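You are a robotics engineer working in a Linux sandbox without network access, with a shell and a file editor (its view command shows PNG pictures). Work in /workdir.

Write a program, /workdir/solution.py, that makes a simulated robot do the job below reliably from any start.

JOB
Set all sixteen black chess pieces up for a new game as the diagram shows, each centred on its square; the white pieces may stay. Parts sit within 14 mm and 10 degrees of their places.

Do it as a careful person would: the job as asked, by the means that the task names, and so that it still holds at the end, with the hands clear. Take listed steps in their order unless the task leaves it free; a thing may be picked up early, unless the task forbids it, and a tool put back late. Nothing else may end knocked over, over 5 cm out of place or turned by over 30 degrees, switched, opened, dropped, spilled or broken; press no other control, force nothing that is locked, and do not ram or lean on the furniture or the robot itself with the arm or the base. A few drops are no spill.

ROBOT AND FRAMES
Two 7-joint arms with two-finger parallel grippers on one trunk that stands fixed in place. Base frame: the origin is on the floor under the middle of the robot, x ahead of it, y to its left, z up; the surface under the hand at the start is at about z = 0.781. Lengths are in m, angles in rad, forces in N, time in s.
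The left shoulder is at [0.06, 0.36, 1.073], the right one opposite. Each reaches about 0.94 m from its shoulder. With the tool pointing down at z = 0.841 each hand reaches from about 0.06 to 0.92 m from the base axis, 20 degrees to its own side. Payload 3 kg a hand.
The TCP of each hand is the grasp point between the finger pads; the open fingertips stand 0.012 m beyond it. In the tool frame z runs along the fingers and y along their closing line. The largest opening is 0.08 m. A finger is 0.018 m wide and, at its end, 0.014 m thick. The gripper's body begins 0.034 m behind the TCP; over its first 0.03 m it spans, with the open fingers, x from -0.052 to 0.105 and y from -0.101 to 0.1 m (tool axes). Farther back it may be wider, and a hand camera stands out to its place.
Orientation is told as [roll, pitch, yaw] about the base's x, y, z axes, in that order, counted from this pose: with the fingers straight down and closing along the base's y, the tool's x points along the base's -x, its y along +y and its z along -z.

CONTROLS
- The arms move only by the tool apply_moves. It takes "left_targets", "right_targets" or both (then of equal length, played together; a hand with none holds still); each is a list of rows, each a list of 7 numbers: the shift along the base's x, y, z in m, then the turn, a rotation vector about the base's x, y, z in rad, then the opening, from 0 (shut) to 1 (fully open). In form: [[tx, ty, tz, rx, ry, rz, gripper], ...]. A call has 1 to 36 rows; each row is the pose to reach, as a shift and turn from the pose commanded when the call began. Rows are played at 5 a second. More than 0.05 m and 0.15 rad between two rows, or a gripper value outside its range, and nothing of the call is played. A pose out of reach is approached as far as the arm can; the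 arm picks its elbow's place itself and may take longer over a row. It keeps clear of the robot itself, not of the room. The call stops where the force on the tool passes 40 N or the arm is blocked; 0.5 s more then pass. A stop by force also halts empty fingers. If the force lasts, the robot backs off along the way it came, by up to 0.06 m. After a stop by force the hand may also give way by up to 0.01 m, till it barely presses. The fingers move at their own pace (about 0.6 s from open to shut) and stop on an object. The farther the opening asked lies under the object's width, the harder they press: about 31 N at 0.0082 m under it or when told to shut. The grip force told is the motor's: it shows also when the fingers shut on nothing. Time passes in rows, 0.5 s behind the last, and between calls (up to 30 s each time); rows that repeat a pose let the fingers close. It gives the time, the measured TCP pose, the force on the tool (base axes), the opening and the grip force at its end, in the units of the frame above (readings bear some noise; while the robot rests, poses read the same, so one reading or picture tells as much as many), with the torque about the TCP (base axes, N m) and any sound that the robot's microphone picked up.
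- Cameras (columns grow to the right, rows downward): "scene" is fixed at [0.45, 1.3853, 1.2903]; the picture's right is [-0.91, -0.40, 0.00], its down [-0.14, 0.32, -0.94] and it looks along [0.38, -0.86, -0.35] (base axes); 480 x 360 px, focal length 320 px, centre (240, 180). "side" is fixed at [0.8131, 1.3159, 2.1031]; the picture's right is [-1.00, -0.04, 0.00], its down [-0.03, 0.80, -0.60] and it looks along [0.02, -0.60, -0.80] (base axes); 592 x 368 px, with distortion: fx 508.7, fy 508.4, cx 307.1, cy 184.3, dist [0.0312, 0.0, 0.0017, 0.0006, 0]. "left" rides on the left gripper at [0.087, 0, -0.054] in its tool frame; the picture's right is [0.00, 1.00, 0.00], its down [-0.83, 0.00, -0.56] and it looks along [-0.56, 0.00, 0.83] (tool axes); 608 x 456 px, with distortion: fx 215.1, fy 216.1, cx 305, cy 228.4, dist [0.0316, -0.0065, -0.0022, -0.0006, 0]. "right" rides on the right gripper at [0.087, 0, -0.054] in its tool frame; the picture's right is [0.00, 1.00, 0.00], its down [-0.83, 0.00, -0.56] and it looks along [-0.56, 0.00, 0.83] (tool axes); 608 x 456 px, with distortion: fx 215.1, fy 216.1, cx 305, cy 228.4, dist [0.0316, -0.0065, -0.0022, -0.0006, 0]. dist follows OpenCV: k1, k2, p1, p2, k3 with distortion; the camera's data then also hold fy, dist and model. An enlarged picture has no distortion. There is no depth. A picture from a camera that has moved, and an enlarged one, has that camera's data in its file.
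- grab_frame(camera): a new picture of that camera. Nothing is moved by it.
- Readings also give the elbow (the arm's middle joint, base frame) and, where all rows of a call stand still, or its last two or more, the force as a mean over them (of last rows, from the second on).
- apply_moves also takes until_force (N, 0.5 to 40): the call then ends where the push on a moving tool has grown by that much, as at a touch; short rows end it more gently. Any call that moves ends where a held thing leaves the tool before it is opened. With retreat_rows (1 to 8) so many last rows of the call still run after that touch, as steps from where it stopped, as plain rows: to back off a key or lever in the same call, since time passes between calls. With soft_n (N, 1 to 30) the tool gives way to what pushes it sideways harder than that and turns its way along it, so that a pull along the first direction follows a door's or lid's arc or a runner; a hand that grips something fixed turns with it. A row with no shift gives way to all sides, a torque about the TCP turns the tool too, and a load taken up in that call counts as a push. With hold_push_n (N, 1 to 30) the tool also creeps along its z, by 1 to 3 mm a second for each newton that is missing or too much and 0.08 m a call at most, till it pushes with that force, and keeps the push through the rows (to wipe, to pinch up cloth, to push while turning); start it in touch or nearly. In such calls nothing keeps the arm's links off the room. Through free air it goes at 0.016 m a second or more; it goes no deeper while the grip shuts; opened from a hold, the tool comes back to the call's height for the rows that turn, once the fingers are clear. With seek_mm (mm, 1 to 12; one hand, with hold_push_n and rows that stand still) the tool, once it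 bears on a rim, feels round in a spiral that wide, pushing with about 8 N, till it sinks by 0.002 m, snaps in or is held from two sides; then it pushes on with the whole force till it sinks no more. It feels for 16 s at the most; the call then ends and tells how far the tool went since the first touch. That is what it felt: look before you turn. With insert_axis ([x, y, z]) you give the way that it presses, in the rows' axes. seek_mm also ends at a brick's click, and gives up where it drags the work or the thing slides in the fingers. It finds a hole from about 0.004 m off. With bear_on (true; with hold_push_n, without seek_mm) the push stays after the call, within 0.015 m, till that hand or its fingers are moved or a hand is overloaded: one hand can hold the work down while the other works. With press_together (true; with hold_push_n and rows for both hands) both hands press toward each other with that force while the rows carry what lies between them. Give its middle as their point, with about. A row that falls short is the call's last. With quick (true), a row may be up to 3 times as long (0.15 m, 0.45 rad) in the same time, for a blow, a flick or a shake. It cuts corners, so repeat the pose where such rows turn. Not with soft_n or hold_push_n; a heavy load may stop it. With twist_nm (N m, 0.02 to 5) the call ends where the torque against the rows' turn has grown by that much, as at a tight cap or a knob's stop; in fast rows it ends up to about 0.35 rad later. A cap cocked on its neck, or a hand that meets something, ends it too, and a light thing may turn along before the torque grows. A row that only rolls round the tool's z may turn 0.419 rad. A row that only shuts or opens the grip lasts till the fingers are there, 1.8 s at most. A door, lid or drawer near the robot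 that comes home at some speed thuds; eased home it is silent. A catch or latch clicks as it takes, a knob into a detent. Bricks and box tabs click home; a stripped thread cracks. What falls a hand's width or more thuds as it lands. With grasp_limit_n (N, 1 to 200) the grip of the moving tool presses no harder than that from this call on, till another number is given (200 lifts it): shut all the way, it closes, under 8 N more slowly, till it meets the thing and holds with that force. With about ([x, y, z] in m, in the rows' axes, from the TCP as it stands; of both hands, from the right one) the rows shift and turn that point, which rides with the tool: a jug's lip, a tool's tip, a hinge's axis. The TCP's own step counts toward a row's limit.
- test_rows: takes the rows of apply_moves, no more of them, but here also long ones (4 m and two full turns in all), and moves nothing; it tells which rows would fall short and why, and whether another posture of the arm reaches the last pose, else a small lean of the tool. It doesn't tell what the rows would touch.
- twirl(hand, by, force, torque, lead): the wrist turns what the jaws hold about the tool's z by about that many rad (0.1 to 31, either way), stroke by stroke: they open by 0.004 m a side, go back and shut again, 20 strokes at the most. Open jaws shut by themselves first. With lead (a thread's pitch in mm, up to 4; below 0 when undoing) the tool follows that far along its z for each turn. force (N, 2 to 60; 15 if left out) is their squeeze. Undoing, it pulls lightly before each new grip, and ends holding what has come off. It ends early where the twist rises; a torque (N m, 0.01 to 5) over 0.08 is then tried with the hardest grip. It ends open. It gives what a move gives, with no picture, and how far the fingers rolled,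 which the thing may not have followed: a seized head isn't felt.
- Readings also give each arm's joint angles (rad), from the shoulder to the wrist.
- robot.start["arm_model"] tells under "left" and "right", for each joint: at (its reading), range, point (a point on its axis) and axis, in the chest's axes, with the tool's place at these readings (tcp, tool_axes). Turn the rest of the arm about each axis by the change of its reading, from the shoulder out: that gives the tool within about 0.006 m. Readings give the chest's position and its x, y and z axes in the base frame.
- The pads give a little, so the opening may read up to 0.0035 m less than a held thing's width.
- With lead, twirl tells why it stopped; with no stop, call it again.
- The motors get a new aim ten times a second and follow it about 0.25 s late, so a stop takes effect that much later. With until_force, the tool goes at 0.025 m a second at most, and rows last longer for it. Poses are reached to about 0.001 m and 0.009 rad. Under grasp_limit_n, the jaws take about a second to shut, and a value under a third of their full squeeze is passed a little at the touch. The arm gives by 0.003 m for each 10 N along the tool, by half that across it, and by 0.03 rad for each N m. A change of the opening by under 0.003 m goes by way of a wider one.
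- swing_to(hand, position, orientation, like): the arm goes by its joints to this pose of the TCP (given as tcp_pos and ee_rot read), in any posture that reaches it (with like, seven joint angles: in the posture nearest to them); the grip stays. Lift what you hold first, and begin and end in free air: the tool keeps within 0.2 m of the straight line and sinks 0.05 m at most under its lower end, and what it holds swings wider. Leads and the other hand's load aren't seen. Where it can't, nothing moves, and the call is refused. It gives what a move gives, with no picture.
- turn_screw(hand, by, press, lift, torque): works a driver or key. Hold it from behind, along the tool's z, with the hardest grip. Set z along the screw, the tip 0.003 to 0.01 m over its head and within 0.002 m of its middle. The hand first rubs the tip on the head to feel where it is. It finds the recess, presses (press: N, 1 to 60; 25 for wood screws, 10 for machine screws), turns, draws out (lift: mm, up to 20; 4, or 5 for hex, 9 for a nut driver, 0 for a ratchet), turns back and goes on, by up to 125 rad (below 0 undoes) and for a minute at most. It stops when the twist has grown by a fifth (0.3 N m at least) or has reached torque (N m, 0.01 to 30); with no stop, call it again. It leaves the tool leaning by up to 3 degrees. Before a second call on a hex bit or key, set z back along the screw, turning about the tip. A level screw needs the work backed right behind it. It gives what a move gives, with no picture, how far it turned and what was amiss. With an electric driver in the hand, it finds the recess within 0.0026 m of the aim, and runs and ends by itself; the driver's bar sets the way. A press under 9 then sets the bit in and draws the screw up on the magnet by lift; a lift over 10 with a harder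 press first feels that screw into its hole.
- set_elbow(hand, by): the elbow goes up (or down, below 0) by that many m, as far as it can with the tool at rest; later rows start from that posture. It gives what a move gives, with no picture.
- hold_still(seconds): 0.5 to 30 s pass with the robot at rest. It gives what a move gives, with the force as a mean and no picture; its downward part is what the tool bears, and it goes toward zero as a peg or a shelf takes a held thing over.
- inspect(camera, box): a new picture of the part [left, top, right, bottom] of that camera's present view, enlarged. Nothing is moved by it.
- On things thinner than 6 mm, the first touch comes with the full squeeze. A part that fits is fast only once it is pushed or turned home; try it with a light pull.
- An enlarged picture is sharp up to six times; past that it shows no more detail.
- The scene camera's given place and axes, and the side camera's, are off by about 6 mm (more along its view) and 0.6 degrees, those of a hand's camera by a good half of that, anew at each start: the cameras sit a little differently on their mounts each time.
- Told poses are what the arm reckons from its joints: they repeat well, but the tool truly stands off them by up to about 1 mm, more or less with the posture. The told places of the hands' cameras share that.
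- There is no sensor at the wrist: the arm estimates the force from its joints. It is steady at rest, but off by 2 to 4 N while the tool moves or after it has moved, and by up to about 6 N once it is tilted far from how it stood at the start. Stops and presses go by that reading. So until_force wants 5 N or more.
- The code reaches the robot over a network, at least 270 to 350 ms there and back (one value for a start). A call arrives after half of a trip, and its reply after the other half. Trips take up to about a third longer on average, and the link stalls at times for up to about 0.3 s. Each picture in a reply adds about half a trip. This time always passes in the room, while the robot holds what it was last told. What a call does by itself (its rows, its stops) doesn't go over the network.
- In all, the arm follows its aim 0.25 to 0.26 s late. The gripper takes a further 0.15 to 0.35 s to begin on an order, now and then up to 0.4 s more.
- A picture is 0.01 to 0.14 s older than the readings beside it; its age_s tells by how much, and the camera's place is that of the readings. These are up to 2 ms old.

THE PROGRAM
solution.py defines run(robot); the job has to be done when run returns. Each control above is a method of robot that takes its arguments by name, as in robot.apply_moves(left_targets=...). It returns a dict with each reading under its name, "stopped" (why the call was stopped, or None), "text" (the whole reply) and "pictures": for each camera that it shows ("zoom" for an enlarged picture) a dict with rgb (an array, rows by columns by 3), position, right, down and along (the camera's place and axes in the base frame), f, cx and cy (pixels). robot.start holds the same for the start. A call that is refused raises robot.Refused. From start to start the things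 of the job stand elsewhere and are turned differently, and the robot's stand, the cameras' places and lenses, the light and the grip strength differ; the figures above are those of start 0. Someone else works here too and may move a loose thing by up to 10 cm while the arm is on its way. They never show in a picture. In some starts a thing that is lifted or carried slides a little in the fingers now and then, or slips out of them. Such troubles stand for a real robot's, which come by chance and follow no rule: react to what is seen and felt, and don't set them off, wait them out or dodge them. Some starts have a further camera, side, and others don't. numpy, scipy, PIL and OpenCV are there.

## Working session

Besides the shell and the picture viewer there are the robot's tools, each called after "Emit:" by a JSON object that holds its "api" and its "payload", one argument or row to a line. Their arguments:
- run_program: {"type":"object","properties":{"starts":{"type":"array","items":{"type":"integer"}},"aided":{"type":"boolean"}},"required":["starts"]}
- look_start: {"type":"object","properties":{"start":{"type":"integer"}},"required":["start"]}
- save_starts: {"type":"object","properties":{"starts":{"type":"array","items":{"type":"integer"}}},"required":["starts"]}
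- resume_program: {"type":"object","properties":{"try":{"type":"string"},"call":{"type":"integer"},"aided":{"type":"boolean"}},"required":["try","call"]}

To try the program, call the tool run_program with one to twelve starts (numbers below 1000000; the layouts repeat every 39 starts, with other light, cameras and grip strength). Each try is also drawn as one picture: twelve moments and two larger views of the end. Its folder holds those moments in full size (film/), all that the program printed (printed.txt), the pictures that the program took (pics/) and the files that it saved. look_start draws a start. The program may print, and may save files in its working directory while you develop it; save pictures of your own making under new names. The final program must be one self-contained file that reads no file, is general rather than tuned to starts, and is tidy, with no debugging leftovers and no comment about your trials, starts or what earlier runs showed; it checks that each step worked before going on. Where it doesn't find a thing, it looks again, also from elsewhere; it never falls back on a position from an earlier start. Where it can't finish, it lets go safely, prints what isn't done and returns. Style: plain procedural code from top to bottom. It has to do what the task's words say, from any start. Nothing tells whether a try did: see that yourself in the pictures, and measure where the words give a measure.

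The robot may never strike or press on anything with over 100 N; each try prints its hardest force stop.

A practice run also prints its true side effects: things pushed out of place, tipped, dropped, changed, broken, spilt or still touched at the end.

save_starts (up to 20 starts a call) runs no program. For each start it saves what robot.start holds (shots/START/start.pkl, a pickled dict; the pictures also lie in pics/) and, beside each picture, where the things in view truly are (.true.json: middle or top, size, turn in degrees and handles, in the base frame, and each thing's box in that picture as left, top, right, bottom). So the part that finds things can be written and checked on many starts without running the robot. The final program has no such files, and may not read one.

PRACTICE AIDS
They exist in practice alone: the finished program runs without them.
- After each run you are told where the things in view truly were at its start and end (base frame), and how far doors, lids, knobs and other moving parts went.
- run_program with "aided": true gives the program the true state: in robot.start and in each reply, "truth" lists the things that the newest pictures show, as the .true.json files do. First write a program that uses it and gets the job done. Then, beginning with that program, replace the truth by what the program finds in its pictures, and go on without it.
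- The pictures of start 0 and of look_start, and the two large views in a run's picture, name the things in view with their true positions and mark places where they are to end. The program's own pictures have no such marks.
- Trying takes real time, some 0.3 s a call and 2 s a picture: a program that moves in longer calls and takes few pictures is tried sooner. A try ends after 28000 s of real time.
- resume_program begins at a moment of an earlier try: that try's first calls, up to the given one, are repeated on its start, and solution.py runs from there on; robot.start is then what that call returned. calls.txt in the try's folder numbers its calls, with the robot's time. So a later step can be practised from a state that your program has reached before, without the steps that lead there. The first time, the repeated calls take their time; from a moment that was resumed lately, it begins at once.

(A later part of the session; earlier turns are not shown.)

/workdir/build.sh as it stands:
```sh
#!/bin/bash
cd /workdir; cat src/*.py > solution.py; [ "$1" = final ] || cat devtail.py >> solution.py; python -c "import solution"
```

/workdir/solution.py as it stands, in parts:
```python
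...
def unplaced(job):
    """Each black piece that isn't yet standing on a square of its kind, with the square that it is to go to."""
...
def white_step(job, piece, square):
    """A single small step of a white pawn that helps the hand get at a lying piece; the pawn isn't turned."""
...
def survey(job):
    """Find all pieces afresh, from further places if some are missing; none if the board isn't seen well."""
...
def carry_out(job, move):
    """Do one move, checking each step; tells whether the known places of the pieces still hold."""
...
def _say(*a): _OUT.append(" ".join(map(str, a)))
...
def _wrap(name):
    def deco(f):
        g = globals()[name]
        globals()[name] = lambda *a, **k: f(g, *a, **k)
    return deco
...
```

```bash
cd /workdir && cut -c1-330 runs/019_start57/dev.txt
```

```text
[554s #19] SURVEY None views 0.. board [ 0.8   -0.051  0.791 -0.002] cpu 19 black 16 todo 1
    bking [-189.8, -25.7, 0.0] tilt 0 | bqueen [-187.8, 26.4, 0.0] tilt 0 | bbishop [-189.4, 79.9, 0.0] tilt 0 | bbishop [-189.8, -80.8, 0.0] tilt 0 | bknight [-189.3, -135.0, 0.0] tilt 0 az 89 | bknight [-190.5, 135.6, 0.0] tilt 0 az 88 | bpawn [-137.3, 26.8, 0.0] tilt 0 | bpawn [-137.0, -26.2, 0.0] tilt 0 | bpawn [-135.0, 79.9
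    q [array([-1.3 ,  0.38,  0.91,  1.95, -0.37,  0.97, -0.22]), array([-0.47,  0.58,  0.86,  1.63, -0.4 ,  1.07, -0.68])]
[554s #19] MOVE bpawn [-76.1, -60.1, 13.5] tilt 100 az 39 lie right -> [-27.0, -135.0] yaw 129>-45 lean 10>10 cost 14.1
    confirm v8 True shift [ 0.8 -1.3] purity 0.80 stray 34 bpawn [-75.2, -61.4, 13.5] tilt 100 az 40  TRUE black pawn d [-0.9 -0.3 -0.3] yaw 50.0 tilt 99
    pick True err [ 0.4 -0.2 -0.3] [-0.2 -0.2] gap 43.3 exp 45.5 F [-0.3, 0.3, 2.5] q [-0.28  1.23  0.94  1.27 -0.81  1.13 -1.59]
    letgo at [-23.3, -130.8, 13.8] [-44.9   9.7] gap 43.3 F [-1.4, 0.3, 1.9] q [-0.03  0.95  0.39  1.41 -0.64  0.83  1.41]
    confirm v9 True shift [ 0.9 -5.5] purity 0.82 stray 38 bpawn [-7.1, -120.8, 13.5] tilt 100 az -137  TRUE black pawn d [-2.4  0.6 -0.3] yaw -63.0 tilt 99
[605s #31] MOVE bpawn [-7.1, -120.8, 13.5] tilt 100 az -137 lie right -> [-81.0, -255.3] yaw 43>100 lean 0>0 cost 10.0
    confirm v10 True shift [-0.4 -1.8] purity 0.83 stray 96 bpawn [-7.5, -122.5, 13.5] tilt 100 az -138  TRUE black pawn d [-3.2 -0.8 -0.3] yaw -63.0 tilt 99
    pick True err [ 0.1  0.2 -0.4] [ 0.2 -0.2] gap 12.7 exp 14.8 F [-2.8, 0.8, 0.9] q [-0.25  1.04  0.66  1.37 -0.7   0.97 -0.16]
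[625s #37]     STOP stopped in row 17 (right hand): the held thing left the tool; the commanded pose is now the measured one
[625s #37]     travel False right stopped stopped in row 17 (right hand): the held thing left the tool; the commanded pose is now the measured one at [ 0.719 -0.311  0.823  1.742  0.006] goal [ 0.719 -0.311  0.82   1.743  0.   ] gap 0.0 F [-1.6, 0.0, -0.4] q [-0.65  0.92  0.85  1.72 -0.85  0.91 -1.18] | []
    letgo at [-80.3, -260.2, 31.7] [99.8  0.3] gap 0.0 F [-1.6, 0.0, -0.4] q [-0.65  0.92  0.85  1.72 -0.85  0.91 -1.18]
[627s #38]   FAILED
[687s #60]     SWING True left [-2.58 -0.53  2.    1.93  0.56  1.05 -0.83] [-0.55  0.25  0.09  1.96 -0.03  0.93 -0.44]
[720s #79] SURVEY None views 11.. board [ 0.8   -0.051  0.791 -0.001] cpu 49 black 16 todo 1
    bqueen [-187.7, 26.3, 0.0] tilt 0 | bking [-189.4, -26.0, 0.0] tilt 0 | bknight [-189.3, -135.4, 0.0] tilt 0 az 87 | bbishop [-189.4, 79.8, 0.0] tilt 0 | bbishop [-189.8, -80.9, 0.0] tilt 0 | brook [-190.2, 186.3, 0.0] tilt 0 | brook [-188.1, -188.1, 0.0] tilt 0 | bpawn [-136.9, -135.6, 1.3] tilt 6 az -104 | bpawn [-137.0, 2
    q [array([-0.16,  0.01,  0.64,  2.33,  0.09,  0.99,  0.42]), array([-0.52,  0.25,  0.06,  1.96, -0.01,  0.93, -0.46])]
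[720s #79] MOVE bpawn [-35.3, -229.3, -10.0] tilt 0 square right -> [-135.0, -81.0] yaw 0>0 lean 0>0 cost 4.1
    confirm v27 True shift [-0.4  0.7] purity 0.90 stray 60 bpawn [-35.7, -228.6, -10.0] tilt 0  TRUE black pawn d [-1.2  0.7  0. ] yaw 30.0 tilt 0
    pick True err [0.3 0.4 0.6] [-0.1 -0.2] gap 13.7 exp 14.8 F [-1.9, -0.1, 0.6] q [-0.18  0.86  0.36  1.51 -0.36  0.85  0.31]
    letgo at [-135.2, -80.6, 35.7] [0.4 0.5] gap 13.7 F [-0.6, -0.1, 2.7] q [-0.02  0.68  0.41  1.83 -0.39  0.71  0.6 ]
    confirm v28 True shift [0.  0.8] purity 0.88 stray 43 bpawn [-135.0, -80.2, 0.0] tilt 0  TRUE black pawn d [-1.3  0.2  0. ] yaw 31.0 tilt 0
[802s #107] SURVEY None views 29.. board [ 0.8   -0.051  0.791 -0.002] cpu 16 black 16 todo 0
    bking [-190.1, -25.7, 0.0] tilt 0 | bqueen [-187.9, 26.4, 0.0] tilt 0 | bbishop [-189.4, 79.8, 0.0] tilt 0 | bknight [-189.7, -135.0, 0.0] tilt 0 az 88 | bbishop [-189.8, -80.8, 0.0] tilt 0 | bknight [-190.5, 135.3, 0.0] tilt 0 az 88 | bpawn [-137.7, -26.5, 0.0] tilt 0 | bpawn [-137.4, 27.1, 0.0] tilt 0 | bpawn [-135.4, 80.1
    q [array([-0.46,  0.25,  0.  ,  1.96, -0.  ,  0.93, -0.46]), array([-0.59,  0.46,  0.9 ,  1.74, -0.32,  1.06, -0.75])]
```

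View /workdir/runs/019_start57/film.png

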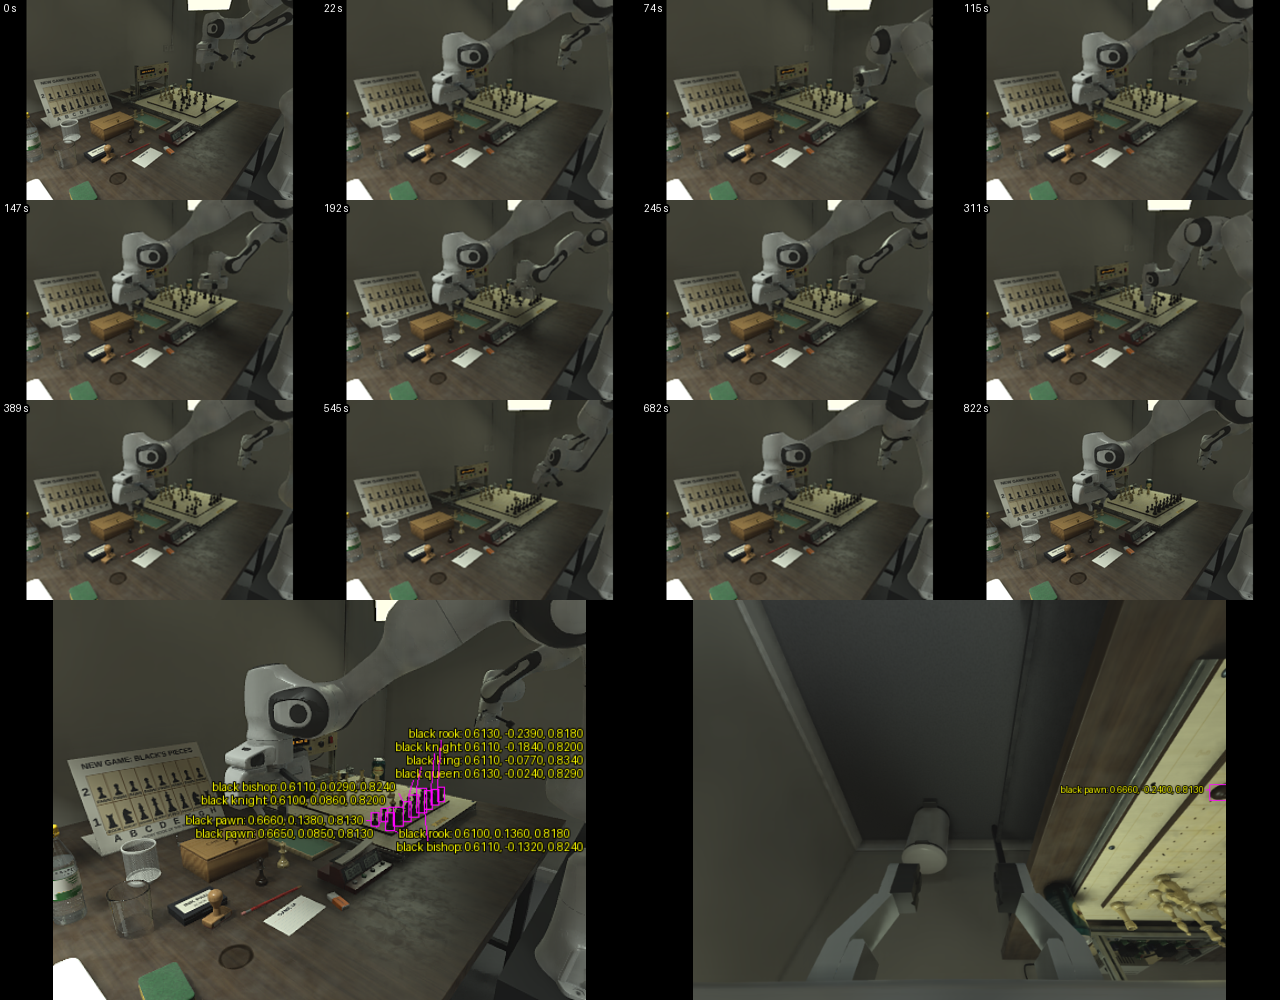

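```bash
cd /workdir && cat >> solution.py <<'EOF'
@_wrap("set_up_pieces")
def _(g, job):
    survey(job)
    for k in range(3):
        piece, square = unplaced(job)[0]
        move = white_step(job, piece, square)
        if not move: _say("no white step"); break
        _say("result", carry_out(job, move))
    survey(job)
EOF
python -c "import solution"
```

```text
(no output)
```

Emit:
{"api": "resume_program", "payload": {
  "try": "016_start57",
  "call": 226,
  "aided": true
}}

```text
start 57: the program ran to its end; ended at 670 s after 58 calls; force stops 0; side effects: none; picture: runs/020_start57/film.png
truly, at the start (base frame, m): black rook middle [0.781, 0.015, 0.818], turned -81.0 degrees; black knight middle [0.77, 0.142, 0.82], turned -86.0 degrees; black bishop middle [0.828, -0.034, 0.824], turned 12.0 degrees; black queen middle [0.83, -0.094, 0.829], turned -82.0 degrees; black king middle [0.594, 0.059, 0.834], turned 127.0 degrees; black bishop middle [0.681, -0.132, 0.824], turned 18.0 degrees; black knight middle [0.717, -0.182, 0.82], turned -9.0 degrees; black rook middle [0.539, -0.073, 0.794], turned 68.0 degrees; black pawn middle [0.71, 0.144, 0.813], turned -96.0 degrees; black pawn middle [0.703, 0.09, 0.813], turned -87.0 degrees; black pawn middle [0.722, 0.03, 0.813], turned -82.0 degrees; black pawn middle [0.711, -0.025, 0.813], turned -87.0 degrees; black pawn middle [0.783, -0.071, 0.813], turned -94.0 degrees; black pawn middle [0.792, -0.252, 0.813], turned -102.0 degrees; black pawn middle [0.79, -0.184, 0.813], turned -80.0 degrees; black pawn middle [0.701, -0.251, 0.813], turned -84.0 degrees
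truly, at the end (base frame, m): black rook middle [0.61, 0.136, 0.818], turned -96.0 degrees; black knight middle [0.61, 0.086, 0.82], turned 89.0 degrees; black bishop middle [0.611, 0.029, 0.824], turned -33.0 degrees; black queen middle [0.613, -0.024, 0.829], turned -112.0 degrees; black king middle [0.611, -0.077, 0.834], turned 127.0 degrees; black bishop middle [0.611, -0.132, 0.824], turned 18.0 degrees; black knight middle [0.611, -0.184, 0.82], turned 87.0 degrees; black rook middle [0.613, -0.239, 0.818], turned 122.0 degrees; black pawn middle [0.666, 0.138, 0.813], turned -96.0 degrees; black pawn middle [0.665, 0.085, 0.813], turned -87.0 degrees; black pawn middle [0.666, 0.029, 0.813], turned -82.0 degrees; black pawn middle [0.664, -0.024, 0.813], turned -87.0 degrees; black pawn middle [0.664, -0.078, 0.813], turned 100.0 degrees; black pawn middle [0.666, -0.24, 0.813], turned -102.0 degrees; black pawn middle [0.742, -0.098, 0.801], turned 50.0 degrees; black pawn middle [0.663, -0.189, 0.814], turned -84.0 degrees
Not done: a black pawn is not set on its place.
surveys 2 moves 2 failed 0 sounds 0 stops 0 elbow 1.1669 swings 0
```

```bash
cd /workdir && cut -c1-260 runs/020_start57/dev.txt; echo; grep -o "w[a-z]* \[[^]]*\] tilt [0-9]*" runs/020_start57/dev.txt | awk '{print}' | sed -n 1,60p | column -c 200
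```

```text
[552s #19] SURVEY None views 0.. board [ 0.8   -0.051  0.791 -0.   ] cpu 19 black 16 todo 1
    bking [-189.7, -26.0, 0.0] tilt 0 | bqueen [-187.7, 26.3, 0.0] tilt 0 | bbishop [-189.4, 79.8, 0.0] tilt 0 | bbishop [-189.8, -80.5, 0.0] tilt 0 | bknight [-189.3, -135.0, 0.0] tilt 0 az 89 | bknight [-190.5, 135.6, 0.0] tilt 0 az 89 | bpawn [-137.0, 26.5,
    q [array([-1.29,  0.38,  0.9 ,  1.94, -0.36,  0.98, -0.22]), array([-0.48,  0.59,  0.88,  1.63, -0.42,  1.08, -0.66])]
[552s #19] MOVE wpawn [-75.5, -23.5, 0.0] tilt 0 stand right -> [-75.5, 16.5] yaw -60>-60 lean -20>-20 cost 1.6
    confirm v8 True shift [0. 0.] purity 0.93 stray 0 wpawn [-75.5, -23.5, 0.0] tilt 0  TRUE black pawn d [-17.8  23.7  12. ] yaw 50.0 tilt 99
    pick True err [ 0.8 -0.9  0.5] [0.2 0.1] gap 13.3 exp 14.8 F [-1.5, -0.1, 0.6] q [-0.16  1.04  0.7   1.35 -0.3   0.99  1.5 ]
    letgo at [-75.2, 15.3, 35.4] [-60.2 -20. ] gap 13.2 F [-2.2, 0.2, 1.7] q [-0.07  1.07  0.67  1.27 -0.28  1.    1.53]
    confirm v9 True shift [-2.2 -0.3] purity 0.89 stray 0 wpawn [-77.7, 16.2, 0.0] tilt 0  TRUE black pawn d [ 58.  -10.6   0. ] yaw -87.0 tilt 0
result True
[597s #29] MOVE wpawn [-27.5, -82.0, 0.0] tilt 0 stand right -> [0.8, -110.3] yaw -30>-30 lean 10>10 cost 0.3
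    confirm v10 True shift [0. 0.] purity 0.87 stray 43 wpawn [-27.5, -82.0, 0.0] tilt 0  TRUE black pawn d [ 30.1 -34.8  12. ] yaw 50.0 tilt 99
    pick True err [0.1 0.1 0.7] [0.1 0.1] gap 13.2 exp 14.8 F [-0.8, -1.3, 1.5] q [-0.07  0.96  0.53  1.39 -0.75  0.87  1.25]
    letgo at [0.9, -110.5, 36.0] [-29.9  10.1] gap 13.2 F [-0.8, 1.9, 2.7] q [-0.07  1.01  0.51  1.28 -0.72  0.9   1.17]
    confirm v11 True shift [-0.1 -1.4] purity 0.90 stray 54 wpawn [0.7, -111.7, 0.0] tilt 0  TRUE black pawn d [ 58.3 -64.5  12. ] yaw 50.0 tilt 99
result True
no white step
[651s #57] SURVEY None views 12.. board [ 0.8   -0.051  0.791 -0.001] cpu 15 black 16 todo 1
    bking [-189.7, -25.6, 0.0] tilt 0 | bqueen [-187.8, 26.7, 0.0] tilt 0 | bbishop [-189.3, 80.2, 0.0] tilt 0 | bknight [-189.6, -135.0, 0.0] tilt 0 az 88 | bbishop [-189.8, -80.8, 0.0] tilt 0 | bknight [-190.5, 135.6, 0.0] tilt 0 az 88 | bpawn [-137.6, 27.1,
    q [array([-0.59,  0.25,  0.13,  1.96, -0.04,  0.93, -0.44]), array([-2.28, -0.55,  2.38,  1.62,  0.5 ,  1.11, -1.2 ])]
bash: column: command not found
```

```bash
cd /workdir && ./build.sh final && cp solution.py final_v1.py && md5sum solution.py && tail -5 solution.py && grep -c "open(\|pickle\|truth" solution.py; cat chk.py | head -40; python -c "
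import random
random.seed(4711)
L=list(range(39)); random.shuffle(L)
print([l+39*random.randrange(50,25000) for l in L]); print(L)"
```

```text
5cbc3374fa908174e7967a63cc5789c9  solution.py
        print("Not done: the board could not be found, so no piece was moved.")
        return
    set_up_pieces(job)
    undone = left_to_do(job) + [f"the {hand} hand is not parked" for hand in HANDS if not park(job, hand)]
    print("Not done: " + "; ".join(undone) + "." if undone else "All sixteen black pieces stand on their squares.")
0
# check pasted end states: reads the last views' truth in aided logs
from dv import *
import numpy as np
K=['rook','knight','bishop','queen','king','bishop','knight','rook']
for name in sys.argv[1:]:
    L=pickle.load(open(f'{name}/log.pkl','rb')); a,z=L['surveys'][-1]; T={}
    for e in L['views'][a:z]:
        for x in (e['truth']['things'] if isinstance(e['truth'],dict) else e['truth'] or []): T[x['name'],tuple(np.round(x['centre'],2))]=x
    b=L['views'][-1]['board']; x0,y0=round(b[0]*20)/20,round(b[1]*20)/20; W=[];Y=[];TL=[]
    for r in (0,1):
        for f in range(8):
            k='black '+('pawn' if r else K[f]); c=np.array([x0-0.189+0.054*r,y0+0.189-0.054*f])
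            x=min((x for x in T.values() if x['name']==k),key=lambda x:np.linalg.norm(x['centre'][:2]-c)); W.append(np.linalg.norm(x['centre'][:2]-c)*1000); TL.append(x['tilt'])
            if 'kni' in k: Y.append(x['yaw'])
    print(name,'worst %.1f'%max(W),'tilt',max(TL),Y,open(name+'/printed.txt').read().strip().splitlines()[-1])
[196533, 606535, 156447, 355316, 607556, 541569, 700859, 168713, 696737, 158916, 304867, 128147, 929446, 167412, 285564, 298682, 407678, 129691, 460966, 740607, 697119, 419177, 263083, 338927, 469002, 248375, 676348, 863026, 790461, 971035, 442494, 708376, 270585, 402345, 645979, 918295, 766229, 389407, 744011]
[12, 7, 18, 26, 14, 15, 29, 38, 2, 30, 4, 32, 37, 24, 6, 20, 11, 16, 25, 36, 33, 5, 28, 17, 27, 23, 10, 34, 9, 13, 0, 19, 3, 21, 22, 1, 35, 31, 8]
```

Emit:
{"api": "run_program", "payload": {
  "starts": [196533,606535,156447,355316,607556,541569,700859,168713,696737,158916,304867,128147],
  "aided": false
}}

```text
start 196533: the program ran to its end; ended at 434 s after 197 calls; force stops 0; side effects: none; picture: runs/021_start196533/film.png
truly, at the start (base frame, m): black rook middle [0.772, 0.05, 0.818], turned 152.0 degrees; black knight middle [0.781, 0.208, 0.82], turned 108.0 degrees; black bishop middle [0.824, 0.043, 0.824], turned 16.0 degrees; black queen middle [0.835, -0.058, 0.829], turned -123.0 degrees; black king middle [0.594, 0.136, 0.834], turned -150.0 degrees; black bishop middle [0.648, -0.101, 0.824], turned -122.0 degrees; black knight middle [0.719, -0.153, 0.82], turned -11.0 degrees; black rook middle [0.603, -0.033, 0.818], turned -100.0 degrees; black pawn middle [0.73, 0.2, 0.813], turned -96.0 degrees; black pawn middle [0.705, 0.144, 0.813], turned -88.0 degrees; black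 pawn middle [0.704, 0.089, 0.813], turned -87.0 degrees; black pawn middle [0.688, 0.032, 0.813], turned -113.0 degrees; black pawn middle [0.782, -0.014, 0.813], turned -91.0 degrees; black pawn middle [0.777, -0.195, 0.813], turned -84.0 degrees; black pawn middle [0.794, -0.147, 0.813], turned -89.0 degrees; black pawn middle [0.698, -0.2, 0.813], turned 94.0 degrees
truly, at the end (base frame, m): black rook middle [0.61, 0.187, 0.818], turned 76.0 degrees; black knight middle [0.61, 0.135, 0.82], turned 90.0 degrees; black bishop middle [0.61, 0.079, 0.824], turned -59.0 degrees; black queen middle [0.608, 0.027, 0.829], turned -33.0 degrees; black king middle [0.611, -0.029, 0.834], turned -151.0 degrees; black bishop middle [0.612, -0.083, 0.824], turned -122.0 degrees; black knight middle [0.611, -0.133, 0.82], turned 94.0 degrees; black rook middle [0.612, -0.191, 0.818], turned -86.0 degrees; black pawn middle [0.664, 0.188, 0.813], turned -97.0 degrees; black pawn middle [0.665, 0.133, 0.813], turned -88.0 degrees; black pawn middle [0.664, 0.079, 0.813], turned -86.0 degrees; black pawn middle [0.663, 0.027, 0.813], turned -113.0 degrees; black pawn middle [0.663, -0.028, 0.813], turned 29.0 degrees; black pawn middle [0.666, -0.138, 0.814], turned -130.0 degrees; black pawn middle [0.666, -0.082, 0.813], turned -89.0 degrees; black pawn middle [0.665, -0.189, 0.813], turned 92.0 degrees
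All sixteen black pieces stand on their squares.

start 606535: the program ran to its end; ended at 511 s after 221 calls; force stops 0; side effects: none; picture: runs/021_start606535/film.png
truly, at the start (base frame, m): black rook middle [0.781, 0.079, 0.818], turned -96.0 degrees; black knight middle [0.795, 0.181, 0.82], turned 97.0 degrees; black bishop middle [0.832, 0.038, 0.824], turned 10.0 degrees; black queen middle [0.821, -0.013, 0.829], turned -87.0 degrees; black king middle [0.63, 0.134, 0.834], turned 146.0 degrees; black bishop middle [0.661, -0.079, 0.824], turned -89.0 degrees; black knight middle [0.72, -0.123, 0.82], turned -145.0 degrees; black rook middle [0.631, -0.018, 0.818], turned -99.0 degrees; black pawn middle [0.74, 0.181, 0.813], turned -56.0 degrees; black pawn middle [0.701, 0.135, 0.813], turned -93.0 degrees; black pawn middle [0.725, 0.089, 0.813], turned -72.0 degrees; black pawn middle [0.687, 0.026, 0.813], turned -85.0 degrees; black pawn middle [0.768, -0.031, 0.813], turned -90.0 degrees; black pawn middle [0.808, -0.254, 0.791], turned -153.0 degrees; black pawn middle [0.797, -0.134, 0.813], turned 3.0 degrees; black pawn middle [0.748, -0.265, 0.791], turned -18.0 degrees
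truly, at the end (base frame, m): black rook middle [0.61, 0.187, 0.818], turned -156.0 degrees; black knight middle [0.611, 0.133, 0.82], turned 90.0 degrees; black bishop middle [0.61, 0.079, 0.824], turned -80.0 degrees; black queen middle [0.61, 0.026, 0.829], turned 3.0 degrees; black king middle [0.613, -0.029, 0.834], turned 146.0 degrees; black bishop middle [0.613, -0.082, 0.824], turned -89.0 degrees; black knight middle [0.611, -0.135, 0.82], turned 90.0 degrees; black rook middle [0.612, -0.191, 0.818], turned -99.0 degrees; black pawn middle [0.664, 0.187, 0.813], turned -57.0 degrees; black pawn middle [0.666, 0.133, 0.813], turned -93.0 degrees; black pawn middle [0.665, 0.08, 0.813], turned -73.0 degrees; black pawn middle [0.666, 0.025, 0.813], turned -84.0 degrees; black pawn middle [0.664, -0.029, 0.813], turned 121.0 degrees; black pawn middle [0.668, -0.139, 0.814], turned 4.0 degrees; black pawn middle [0.667, -0.083, 0.813], turned 2.0 degrees; black pawn middle [0.666, -0.191, 0.813], turned -65.0 degrees
All sixteen black pieces stand on their squares.

start 156447: the program ran to its end; ended at 475 s after 208 calls; force stops 0; side effects: none; picture: runs/021_start156447/film.png
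truly, at the start (base frame, m): black rook middle [0.781, 0.015, 0.818], turned -81.0 degrees; black knight middle [0.77, 0.142, 0.82], turned -86.0 degrees; black bishop middle [0.828, -0.034, 0.824], turned 12.0 degrees; black queen middle [0.83, -0.094, 0.829], turned -82.0 degrees; black king middle [0.594, 0.059, 0.834], turned 127.0 degrees; black bishop middle [0.681, -0.132, 0.824], turned 18.0 degrees; black knight middle [0.717, -0.182, 0.82], turned -9.0 degrees; black rook middle [0.539, -0.073, 0.794], turned 68.0 degrees; black pawn middle [0.71, 0.144, 0.813], turned -96.0 degrees; black pawn middle [0.703, 0.09, 0.813], turned -87.0 degrees; black pawn middle [0.722, 0.03, 0.813], turned -82.0 degrees; black pawn middle [0.711, -0.025, 0.813], turned -87.0 degrees; black pawn middle [0.783, -0.071, 0.813], turned -94.0 degrees; black pawn middle [0.792, -0.252, 0.813], turned -102.0 degrees; black pawn middle [0.79, -0.184, 0.813], turned -80.0 degrees; black pawn middle [0.701, -0.251, 0.813], turned -84.0 degrees
truly, at the end (base frame, m): black rook middle [0.61, 0.14, 0.818], turned -96.0 degrees; black knight middle [0.611, 0.086, 0.82], turned 89.0 degrees; black bishop middle [0.611, 0.03, 0.824], turned -33.0 degrees; black queen middle [0.611, -0.022, 0.829], turned -21.0 degrees; black king middle [0.61, -0.076, 0.834], turned 126.0 degrees; black bishop middle [0.611, -0.129, 0.824], turned 18.0 degrees; black knight middle [0.611, -0.183, 0.82], turned 92.0 degrees; black rook middle [0.611, -0.24, 0.818], turned 124.0 degrees; black pawn middle [0.665, 0.139, 0.813], turned -96.0 degrees; black pawn middle [0.664, 0.086, 0.813], turned -87.0 degrees; black pawn middle [0.665, 0.031, 0.813], turned -81.0 degrees; black pawn middle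 [0.664, -0.023, 0.813], turned -87.0 degrees; black pawn middle [0.666, -0.077, 0.813], turned 116.0 degrees; black pawn middle [0.665, -0.24, 0.813], turned -102.0 degrees; black pawn middle [0.666, -0.13, 0.813], turned -5.0 degrees; black pawn middle [0.663, -0.187, 0.814], turned -85.0 degrees
All sixteen black pieces stand on their squares.

start 355316: the program ran to its end; ended at 576 s after 245 calls; force stops 0; side effects: none; picture: runs/021_start355316/film.png
truly, at the start (base frame, m): black rook middle [0.771, 0.063, 0.818], turned -83.0 degrees; black knight middle [0.766, 0.184, 0.82], turned -84.0 degrees; black bishop middle [0.83, 0.041, 0.824], turned 10.0 degrees; black queen middle [0.854, -0.035, 0.829], turned 42.0 degrees; black king middle [0.519, 0.125, 0.793], turned -83.0 degrees; black bishop middle [0.636, -0.059, 0.824], turned 134.0 degrees; black knight middle [0.726, -0.138, 0.82], turned 10.0 degrees; black rook middle [0.635, -0.008, 0.818], turned 18.0 degrees; black pawn middle [0.695, 0.214, 0.813], turned 170.0 degrees; black pawn middle [0.71, 0.138, 0.813], turned -82.0 degrees; black pawn middle [0.706, 0.091, 0.813], turned -77.0 degrees; black pawn middle [0.725, 0.039, 0.813], turned -84.0 degrees; black pawn middle [0.778, -0.02, 0.813], turned -102.0 degrees; black pawn middle [0.804, -0.18, 0.815], turned -128.0 degrees; black pawn middle [0.778, -0.133, 0.813], turned -90.0 degrees; black pawn middle [0.724, -0.203, 0.813], turned -87.0 degrees
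truly, at the end (base frame, m): black rook middle [0.61, 0.19, 0.818], turned -129.0 degrees; black knight middle [0.61, 0.14, 0.82], turned 91.0 degrees; black bishop middle [0.611, 0.082, 0.824], turned 70.0 degrees; black queen middle [0.613, 0.028, 0.829], turned -3.0 degrees; black king middle [0.61, -0.028, 0.834], turned -162.0 degrees; black bishop middle [0.612, -0.08, 0.824], turned 134.0 degrees; black knight middle [0.613, -0.133, 0.82], turned 92.0 degrees; black rook middle [0.612, -0.188, 0.818], turned 29.0 degrees; black pawn middle [0.666, 0.188, 0.813], turned 171.0 degrees; black pawn middle [0.664, 0.134, 0.813], turned -82.0 degrees; black pawn middle [0.666, 0.081, 0.813], turned -76.0 degrees; black pawn middle [0.665, 0.027, 0.813], turned -84.0 degrees; black pawn middle [0.665, -0.027, 0.813], turned 138.0 degrees; black pawn middle [0.667, -0.138, 0.814], turned -128.0 degrees; black pawn middle [0.667, -0.079, 0.813], turned -60.0 degrees; black pawn middle [0.665, -0.189, 0.813], turned -87.0 degrees
All sixteen black pieces stand on their squares.

start 607556: the program ran to its end; ended at 486 s after 211 calls; force stops 0; side effects: none; picture: runs/021_start607556/film.png
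truly, at the start (base frame, m): black rook middle [0.789, 0.086, 0.818], turned -96.0 degrees; black knight middle [0.773, 0.189, 0.82], turned -84.0 degrees; black bishop middle [0.834, 0.029, 0.824], turned 3.0 degrees; black queen middle [0.829, -0.035, 0.829], turned 154.0 degrees; black king middle [0.638, 0.128, 0.834], turned -67.0 degrees; black bishop middle [0.632, -0.084, 0.824], turned -37.0 degrees; black knight middle [0.701, -0.119, 0.82], turned -24.0 degrees; black rook middle [0.542, -0.001, 0.794], turned -92.0 degrees; black pawn middle [0.703, 0.195, 0.813], turned -84.0 degrees; black pawn middle [0.736, 0.136, 0.813], turned -90.0 degrees; black pawn middle [0.712, 0.091, 0.813], turned -81.0 degrees; black pawn middle [0.744, 0.022, 0.813], turned -160.0 degrees; black pawn middle [0.773, -0.039, 0.813], turned -93.0 degrees; black pawn middle [0.773, -0.195, 0.813], turned -98.0 degrees; black pawn middle [0.801, -0.14, 0.813], turned -8.0 degrees; black pawn middle [0.718, -0.185, 0.813], turned -35.0 degrees
truly, at the end (base frame, m): black rook middle [0.612, 0.189, 0.818], turned -156.0 degrees; black knight middle [0.611, 0.137, 0.82], turned 89.0 degrees; black bishop middle [0.612, 0.081, 0.824], turned -87.0 degrees; black queen middle [0.611, 0.026, 0.829], turned -116.0 degrees; black king middle [0.612, -0.028, 0.834], turned -67.0 degrees; black bishop middle [0.611, -0.082, 0.824], turned -38.0 degrees; black knight middle [0.612, -0.133, 0.82], turned 91.0 degrees; black rook middle [0.614, -0.189, 0.818], turned -65.0 degrees; black pawn middle [0.666, 0.188, 0.813], turned -84.0 degrees; black pawn middle [0.664, 0.135, 0.813], turned -91.0 degrees; black pawn middle [0.666, 0.08, 0.813], turned -50.0 degrees; black pawn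 middle [0.665, 0.027, 0.813], turned -145.0 degrees; black pawn middle [0.664, -0.028, 0.813], turned 132.0 degrees; black pawn middle [0.665, -0.189, 0.813], turned -98.0 degrees; black pawn middle [0.666, -0.082, 0.813], turned -23.0 degrees; black pawn middle [0.668, -0.136, 0.814], turned -35.0 degrees
All sixteen black pieces stand on their squares.

start 541569: the program ran to its end; ended at 514 s after 224 calls; force stops 0; side effects: none; picture: runs/021_start541569/film.png
truly, at the start (base frame, m): black rook middle [0.777, 0.108, 0.818], turned -135.0 degrees; black knight middle [0.799, 0.227, 0.82], turned -17.0 degrees; black bishop middle [0.83, 0.088, 0.824], turned 10.0 degrees; black queen middle [0.84, 0.026, 0.829], turned -58.0 degrees; black king middle [0.631, 0.172, 0.834], turned 87.0 degrees; black bishop middle [0.653, -0.062, 0.824], turned 88.0 degrees; black knight middle [0.727, -0.082, 0.82], turned -15.0 degrees; black rook middle [0.587, 0.011, 0.818], turned -165.0 degrees; black pawn middle [0.719, 0.239, 0.813], turned -91.0 degrees; black pawn middle [0.696, 0.174, 0.813], turned -6.0 degrees; black pawn middle [0.713, 0.118, 0.813], turned -89.0 degrees; black pawn middle [0.725, 0.072, 0.813], turned -95.0 degrees; black pawn middle [0.774, 0.036, 0.813], turned -77.0 degrees; black pawn middle [0.787, -0.143, 0.813], turned -95.0 degrees; black pawn middle [0.785, -0.086, 0.813], turned -114.0 degrees; black pawn middle [0.723, -0.15, 0.813], turned -95.0 degrees
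truly, at the end (base frame, m): black rook middle [0.61, 0.237, 0.818], turned -180.0 degrees; black knight middle [0.612, 0.188, 0.82], turned 90.0 degrees; black bishop middle [0.61, 0.129, 0.824], turned -50.0 degrees; black queen middle [0.609, 0.077, 0.829], turned -148.0 degrees; black king middle [0.611, 0.022, 0.834], turned 87.0 degrees; black bishop middle [0.612, -0.033, 0.824], turned 87.0 degrees; black knight middle [0.611, -0.082, 0.82], turned 93.0 degrees; black rook middle [0.612, -0.141, 0.818], turned -165.0 degrees; black pawn middle [0.664, 0.239, 0.813], turned -92.0 degrees; black pawn middle [0.666, 0.183, 0.813], turned -6.0 degrees; black pawn middle [0.663, 0.131, 0.813], turned -89.0 degrees; black pawn middle [0.664, 0.075, 0.813], turned -95.0 degrees; black pawn middle [0.664, 0.022, 0.813], turned 178.0 degrees; black pawn middle [0.669, -0.085, 0.814], turned -109.0 degrees; black pawn middle [0.665, -0.031, 0.813], turned -36.0 degrees; black pawn middle [0.666, -0.137, 0.813], turned -95.0 degrees
All sixteen black pieces stand on their squares.

start 700859: the program ran to its end; ended at 494 s after 221 calls; force stops 0; side effects: none; picture: runs/021_start700859/film.png
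truly, at the start (base frame, m): black rook middle [0.776, 0.083, 0.818], turned 136.0 degrees; black knight middle [0.753, 0.186, 0.82], turned -88.0 degrees; black bishop middle [0.859, 0.006, 0.824], turned -24.0 degrees; black queen middle [0.833, -0.054, 0.829], turned -78.0 degrees; black king middle [0.612, 0.118, 0.834], turned -103.0 degrees; black bishop middle [0.644, -0.107, 0.824], turned 71.0 degrees; black knight middle [0.693, -0.145, 0.82], turned 97.0 degrees; black rook middle [0.612, -0.045, 0.818], turned -118.0 degrees; black pawn middle [0.698, 0.188, 0.813], turned 78.0 degrees; black pawn middle [0.711, 0.129, 0.813], turned -82.0 degrees; black pawn middle [0.726, 0.076, 0.813], turned -81.0 degrees; black pawn middle [0.721, 0.029, 0.813], turned -84.0 degrees; black pawn middle [0.801, -0.005, 0.813], turned -11.0 degrees; black pawn middle [0.793, -0.189, 0.814], turned 51.0 degrees; black pawn middle [0.753, -0.135, 0.813], turned -90.0 degrees; black pawn middle [0.729, -0.211, 0.813], turned -164.0 degrees
truly, at the end (base frame, m): black rook middle [0.61, 0.189, 0.818], turned 136.0 degrees; black knight middle [0.611, 0.138, 0.82], turned 88.0 degrees; black bishop middle [0.608, 0.082, 0.824], turned -130.0 degrees; black queen middle [0.612, 0.029, 0.829], turned 13.0 degrees; black king middle [0.61, -0.028, 0.834], turned -103.0 degrees; black bishop middle [0.611, -0.081, 0.824], turned 71.0 degrees; black knight middle [0.611, -0.134, 0.82], turned 88.0 degrees; black rook middle [0.611, -0.19, 0.818], turned -118.0 degrees; black pawn middle [0.664, 0.19, 0.813], turned 79.0 degrees; black pawn middle [0.665, 0.136, 0.813], turned -67.0 degrees; black pawn middle [0.664, 0.082, 0.813], turned -96.0 degrees; black pawn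 middle [0.664, -0.026, 0.813], turned -101.0 degrees; black pawn middle [0.664, 0.026, 0.813], turned -101.0 degrees; black pawn middle [0.668, -0.136, 0.814], turned 51.0 degrees; black pawn middle [0.665, -0.079, 0.813], turned -90.0 degrees; black pawn middle [0.666, -0.188, 0.813], turned -163.0 degrees
All sixteen black pieces stand on their squares.

start 168713: the program ran to its end; ended at 512 s after 223 calls; force stops 0; side effects: none; picture: runs/021_start168713/film.png
truly, at the start (base frame, m): black rook middle [0.792, 0.041, 0.818], turned -81.0 degrees; black knight middle [0.769, 0.116, 0.82], turned -179.0 degrees; black bishop middle [0.798, -0.011, 0.824], turned 177.0 degrees; black queen middle [0.845, -0.069, 0.829], turned -88.0 degrees; black king middle [0.64, 0.057, 0.834], turned 136.0 degrees; black bishop middle [0.651, -0.124, 0.824], turned 144.0 degrees; black knight middle [0.706, -0.173, 0.82], turned -8.0 degrees; black rook middle [0.603, -0.045, 0.818], turned 113.0 degrees; black pawn middle [0.711, 0.151, 0.813], turned -97.0 degrees; black pawn middle [0.709, 0.088, 0.813], turned -81.0 degrees; black pawn middle [0.735, 0.024, 0.813], turned -81.0 degrees; black pawn middle [0.717, -0.019, 0.813], turned -94.0 degrees; black pawn middle [0.781, -0.073, 0.813], turned -111.0 degrees; black pawn middle [0.784, -0.25, 0.813], turned -99.0 degrees; black pawn middle [0.753, -0.178, 0.813], turned -99.0 degrees; black pawn middle [0.689, -0.243, 0.813], turned -7.0 degrees
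truly, at the end (base frame, m): black rook middle [0.611, 0.137, 0.818], turned -171.0 degrees; black knight middle [0.611, 0.085, 0.82], turned 85.0 degrees; black bishop middle [0.612, 0.03, 0.824], turned -123.0 degrees; black queen middle [0.611, -0.024, 0.829], turned -13.0 degrees; black king middle [0.611, -0.077, 0.834], turned 136.0 degrees; black bishop middle [0.613, -0.134, 0.824], turned 144.0 degrees; black knight middle [0.61, -0.185, 0.82], turned 86.0 degrees; black rook middle [0.611, -0.24, 0.818], turned 113.0 degrees; black pawn middle [0.664, 0.136, 0.813], turned -98.0 degrees; black pawn middle [0.667, 0.084, 0.813], turned -82.0 degrees; black pawn middle [0.665, 0.028, 0.813], turned -96.0 degrees; black pawn middle [0.664, -0.025, 0.813], turned -79.0 degrees; black pawn middle [0.664, -0.078, 0.813], turned 114.0 degrees; black pawn middle [0.666, -0.242, 0.813], turned -99.0 degrees; black pawn middle [0.666, -0.132, 0.813], turned -23.0 degrees; black pawn middle [0.668, -0.187, 0.814], turned -7.0 degrees
All sixteen black pieces stand on their squares.

start 696737: the program ran to its end; ended at 554 s after 238 calls; force stops 0; side effects: none; picture: runs/021_start696737/film.png
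truly, at the start (base frame, m): black rook middle [0.775, 0.077, 0.818], turned -87.0 degrees; black knight middle [0.763, 0.186, 0.82], turned -83.0 degrees; black bishop middle [0.832, 0.038, 0.824], turned 10.0 degrees; black queen middle [0.831, -0.024, 0.829], turned -127.0 degrees; black king middle [0.619, 0.125, 0.834], turned 49.0 degrees; black bishop middle [0.655, -0.1, 0.824], turned -92.0 degrees; black knight middle [0.722, -0.143, 0.82], turned -14.0 degrees; black rook middle [0.533, -0.037, 0.793], turned -86.0 degrees; black pawn middle [0.696, 0.193, 0.813], turned 124.0 degrees; black pawn middle [0.733, 0.133, 0.813], turned -63.0 degrees; black pawn middle [0.696, 0.066, 0.813], turned 171.0 degrees; black pawn middle [0.749, 0.027, 0.813], turned 51.0 degrees; black pawn middle [0.771, -0.035, 0.813], turned -73.0 degrees; black pawn middle [0.766, -0.193, 0.813], turned -91.0 degrees; black pawn middle [0.774, -0.143, 0.813], turned -82.0 degrees; black pawn middle [0.701, -0.196, 0.813], turned -93.0 degrees
truly, at the end (base frame, m): black rook middle [0.612, 0.187, 0.818], turned -132.0 degrees; black knight middle [0.611, 0.138, 0.82], turned 89.0 degrees; black bishop middle [0.611, 0.081, 0.824], turned -80.0 degrees; black queen middle [0.612, 0.026, 0.829], turned -37.0 degrees; black king middle [0.611, -0.028, 0.834], turned 49.0 degrees; black bishop middle [0.611, -0.082, 0.824], turned -92.0 degrees; black knight middle [0.612, -0.135, 0.82], turned 86.0 degrees; black rook middle [0.612, -0.191, 0.818], turned 175.0 degrees; black pawn middle [0.664, 0.189, 0.813], turned 124.0 degrees; black pawn middle [0.665, 0.135, 0.813], turned -64.0 degrees; black pawn middle [0.665, 0.08, 0.813], turned 172.0 degrees; black pawn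 middle [0.665, 0.027, 0.813], turned 51.0 degrees; black pawn middle [0.665, -0.027, 0.813], turned 151.0 degrees; black pawn middle [0.668, -0.137, 0.814], turned -91.0 degrees; black pawn middle [0.665, -0.081, 0.813], turned -112.0 degrees; black pawn middle [0.666, -0.189, 0.813], turned -93.0 degrees
All sixteen black pieces stand on their squares.

start 158916: the program ran to its end; ended at 532 s after 229 calls; force stops 0; side effects: none; picture: runs/021_start158916/film.png
truly, at the start (base frame, m): black rook middle [0.774, 0.059, 0.818], turned 44.0 degrees; black knight middle [0.769, 0.212, 0.82], turned -177.0 degrees; black bishop middle [0.84, 0.017, 0.824], turned -2.0 degrees; black queen middle [0.837, -0.033, 0.829], turned -90.0 degrees; black king middle [0.616, 0.125, 0.834], turned -121.0 degrees; black bishop middle [0.636, -0.074, 0.824], turned -25.0 degrees; black knight middle [0.696, -0.13, 0.82], turned 2.0 degrees; black rook middle [0.531, -0.051, 0.793], turned -63.0 degrees; black pawn middle [0.702, 0.267, 0.791], turned 38.0 degrees; black pawn middle [0.692, 0.164, 0.813], turned 145.0 degrees; black pawn middle [0.701, 0.075, 0.813], turned 171.0 degrees; black pawn middle [0.703, 0.027, 0.813], turned -89.0 degrees; black pawn middle [0.778, -0.017, 0.813], turned -9.0 degrees; black pawn middle [0.759, -0.203, 0.813], turned -96.0 degrees; black pawn middle [0.788, -0.135, 0.813], turned -78.0 degrees; black pawn middle [0.71, -0.199, 0.813], turned 159.0 degrees
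truly, at the end (base frame, m): black rook middle [0.61, 0.188, 0.818], turned 0.0 degrees; black knight middle [0.611, 0.136, 0.82], turned 88.0 degrees; black bishop middle [0.611, 0.08, 0.824], turned -91.0 degrees; black queen middle [0.611, 0.026, 0.829], turned -15.0 degrees; black king middle [0.61, -0.027, 0.834], turned -121.0 degrees; black bishop middle [0.612, -0.081, 0.824], turned -26.0 degrees; black knight middle [0.611, -0.132, 0.82], turned 94.0 degrees; black rook middle [0.614, -0.191, 0.818], turned -107.0 degrees; black pawn middle [0.666, -0.19, 0.813], turned -48.0 degrees; black pawn middle [0.664, 0.189, 0.813], turned 145.0 degrees; black pawn middle [0.666, 0.134, 0.813], turned 171.0 degrees; black pawn middle [0.665, 0.079, 0.813], turned -89.0 degrees; black pawn middle [0.665, 0.026, 0.813], turned -85.0 degrees; black pawn middle [0.669, -0.137, 0.814], turned -96.0 degrees; black pawn middle [0.665, -0.028, 0.813], turned -108.0 degrees; black pawn middle [0.667, -0.081, 0.813], turned 159.0 degrees
All sixteen black pieces stand on their squares.

start 304867: the program ran to its end; ended at 544 s after 236 calls; force stops 0; side effects: none; picture: runs/021_start304867/film.png
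truly, at the start (base frame, m): black rook middle [0.805, 0.213, 0.818], turned 144.0 degrees; black knight middle [0.8, 0.284, 0.82], turned 107.0 degrees; black bishop middle [0.813, 0.124, 0.824], turned -8.0 degrees; black queen middle [0.859, 0.042, 0.829], turned 40.0 degrees; black king middle [0.52, 0.208, 0.793], turned -98.0 degrees; black bishop middle [0.685, 0.029, 0.824], turned -175.0 degrees; black knight middle [0.701, -0.042, 0.82], turned -1.0 degrees; black rook middle [0.642, 0.1, 0.818], turned -74.0 degrees; black pawn middle [0.735, 0.357, 0.791], turned -179.0 degrees; black pawn middle [0.692, 0.25, 0.813], turned 56.0 degrees; black pawn middle [0.719, 0.175, 0.813], turned -89.0 degrees; black pawn middle [0.719, 0.127, 0.813], turned -91.0 degrees; black pawn middle [0.779, 0.07, 0.813], turned -62.0 degrees; black pawn middle [0.788, -0.11, 0.813], turned 81.0 degrees; black pawn middle [0.753, -0.043, 0.813], turned -107.0 degrees; black pawn middle [0.706, -0.101, 0.813], turned -84.0 degrees
truly, at the end (base frame, m): black rook middle [0.612, 0.29, 0.818], turned 100.0 degrees; black knight middle [0.612, 0.237, 0.82], turned 88.0 degrees; black bishop middle [0.612, 0.181, 0.824], turned 67.0 degrees; black queen middle [0.611, 0.129, 0.829], turned -34.0 degrees; black king middle [0.612, 0.075, 0.834], turned -93.0 degrees; black bishop middle [0.613, 0.019, 0.824], turned -175.0 degrees; black knight middle [0.613, -0.032, 0.82], turned 93.0 degrees; black rook middle [0.612, -0.088, 0.818], turned -73.0 degrees; black pawn middle [0.666, 0.074, 0.813], turned 64.0 degrees; black pawn middle [0.666, 0.288, 0.813], turned 57.0 degrees; black pawn middle [0.665, 0.236, 0.813], turned -90.0 degrees; black pawn middle [0.666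, 0.182, 0.813], turned -121.0 degrees; black pawn middle [0.665, 0.127, 0.813], turned -32.0 degrees; black pawn middle [0.667, -0.087, 0.813], turned 80.0 degrees; black pawn middle [0.666, 0.019, 0.813], turned -107.0 degrees; black pawn middle [0.667, -0.032, 0.814], turned -83.0 degrees
All sixteen black pieces stand on their squares.

start 128147: the program ran to its end; ended at 493 s after 211 calls; force stops 0; side effects: none; picture: runs/021_start128147/film.png
truly, at the start (base frame, m): black rook middle [0.775, 0.085, 0.818], turned -107.0 degrees; black knight middle [0.791, 0.209, 0.82], turned 152.0 degrees; black bishop middle [0.842, 0.03, 0.824], turned -29.0 degrees; black queen middle [0.85, -0.031, 0.829], turned -115.0 degrees; black king middle [0.635, 0.107, 0.834], turned -110.0 degrees; black bishop middle [0.663, -0.05, 0.824], turned 22.0 degrees; black knight middle [0.708, -0.119, 0.82], turned -6.0 degrees; black rook middle [0.535, -0.006, 0.793], turned -65.0 degrees; black pawn middle [0.729, 0.198, 0.813], turned -87.0 degrees; black pawn middle [0.708, 0.125, 0.813], turned -97.0 degrees; black pawn middle [0.721, 0.072, 0.813], turned -78.0 degrees; black pawn middle [0.737, 0.025, 0.813], turned 90.0 degrees; black pawn middle [0.789, -0.035, 0.813], turned -88.0 degrees; black pawn middle [0.795, -0.205, 0.813], turned 53.0 degrees; black pawn middle [0.791, -0.148, 0.813], turned 162.0 degrees; black pawn middle [0.694, -0.177, 0.813], turned 93.0 degrees
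truly, at the end (base frame, m): black rook middle [0.611, 0.186, 0.818], turned -152.0 degrees; black knight middle [0.611, 0.134, 0.82], turned 90.0 degrees; black bishop middle [0.611, 0.079, 0.824], turned -119.0 degrees; black queen middle [0.611, 0.027, 0.829], turned -160.0 degrees; black king middle [0.61, -0.027, 0.834], turned -110.0 degrees; black bishop middle [0.611, -0.081, 0.824], turned 22.0 degrees; black knight middle [0.611, -0.132, 0.82], turned 94.0 degrees; black rook middle [0.613, -0.189, 0.818], turned 147.0 degrees; black pawn middle [0.664, 0.188, 0.813], turned -87.0 degrees; black pawn middle [0.663, 0.134, 0.813], turned -97.0 degrees; black pawn middle [0.664, 0.078, 0.813], turned -78.0 degrees; black pawn middle [0.664, 0.025, 0.813], turned 92.0 degrees; black pawn middle [0.664, -0.029, 0.813], turned -148.0 degrees; black pawn middle [0.667, -0.191, 0.813], turned 52.0 degrees; black pawn middle [0.664, -0.08, 0.813], turned 57.0 degrees; black pawn middle [0.663, -0.137, 0.814], turned 94.0 degrees
All sixteen black pieces stand on their squares.
```

```bash
cd /workdir; ls runs/021_start355316 runs/021_start355316/film; for d in runs/021_*; do echo $d $(wc -l < $d/calls.txt) elbow:$(grep -c set_elbow $d/calls.txt) swing:$(grep -c swing_to $d/calls.txt) other:$(grep -v "apply_moves$\|inspect$\|set_elbow$\|swing_to$" $d/calls.txt | wc -l); done; head -5 runs/021_start355316/calls.txt; grep -v "apply_moves$\|inspect$\|set_elbow$\|swing_to$" runs/018_start57/calls.txt | head
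```

```text
runs/021_start355316:
calls.txt
film
film.png
pics
printed.txt
solution.py

runs/021_start355316/film:
00_0s.png
01_26s.png
02_74s.png
03_95s.png
04_120s.png
05_169s.png
06_214s.png
07_267s.png
08_334s.png
09_391s.png
10_486s.png
11_576s.png
runs/021_start128147 211 elbow:4 swing:0 other:0
runs/021_start156447 208 elbow:4 swing:0 other:0
runs/021_start158916 229 elbow:4 swing:0 other:0
runs/021_start168713 223 elbow:6 swing:0 other:0
runs/021_start196533 197 elbow:4 swing:0 other:0
runs/021_start304867 236 elbow:4 swing:0 other:0
runs/021_start355316 245 elbow:6 swing:0 other:0
runs/021_start541569 224 elbow:6 swing:0 other:0
runs/021_start606535 221 elbow:4 swing:0 other:0
runs/021_start607556 211 elbow:4 swing:0 other:0
runs/021_start696737 238 elbow:6 swing:0 other:0
runs/021_start700859 221 elbow:6 swing:0 other:0
1 4.2 s apply_moves
2 5.4 s set_elbow
3 7.6 s apply_moves
4 8.0 s inspect
5 10.7 s apply_moves
```

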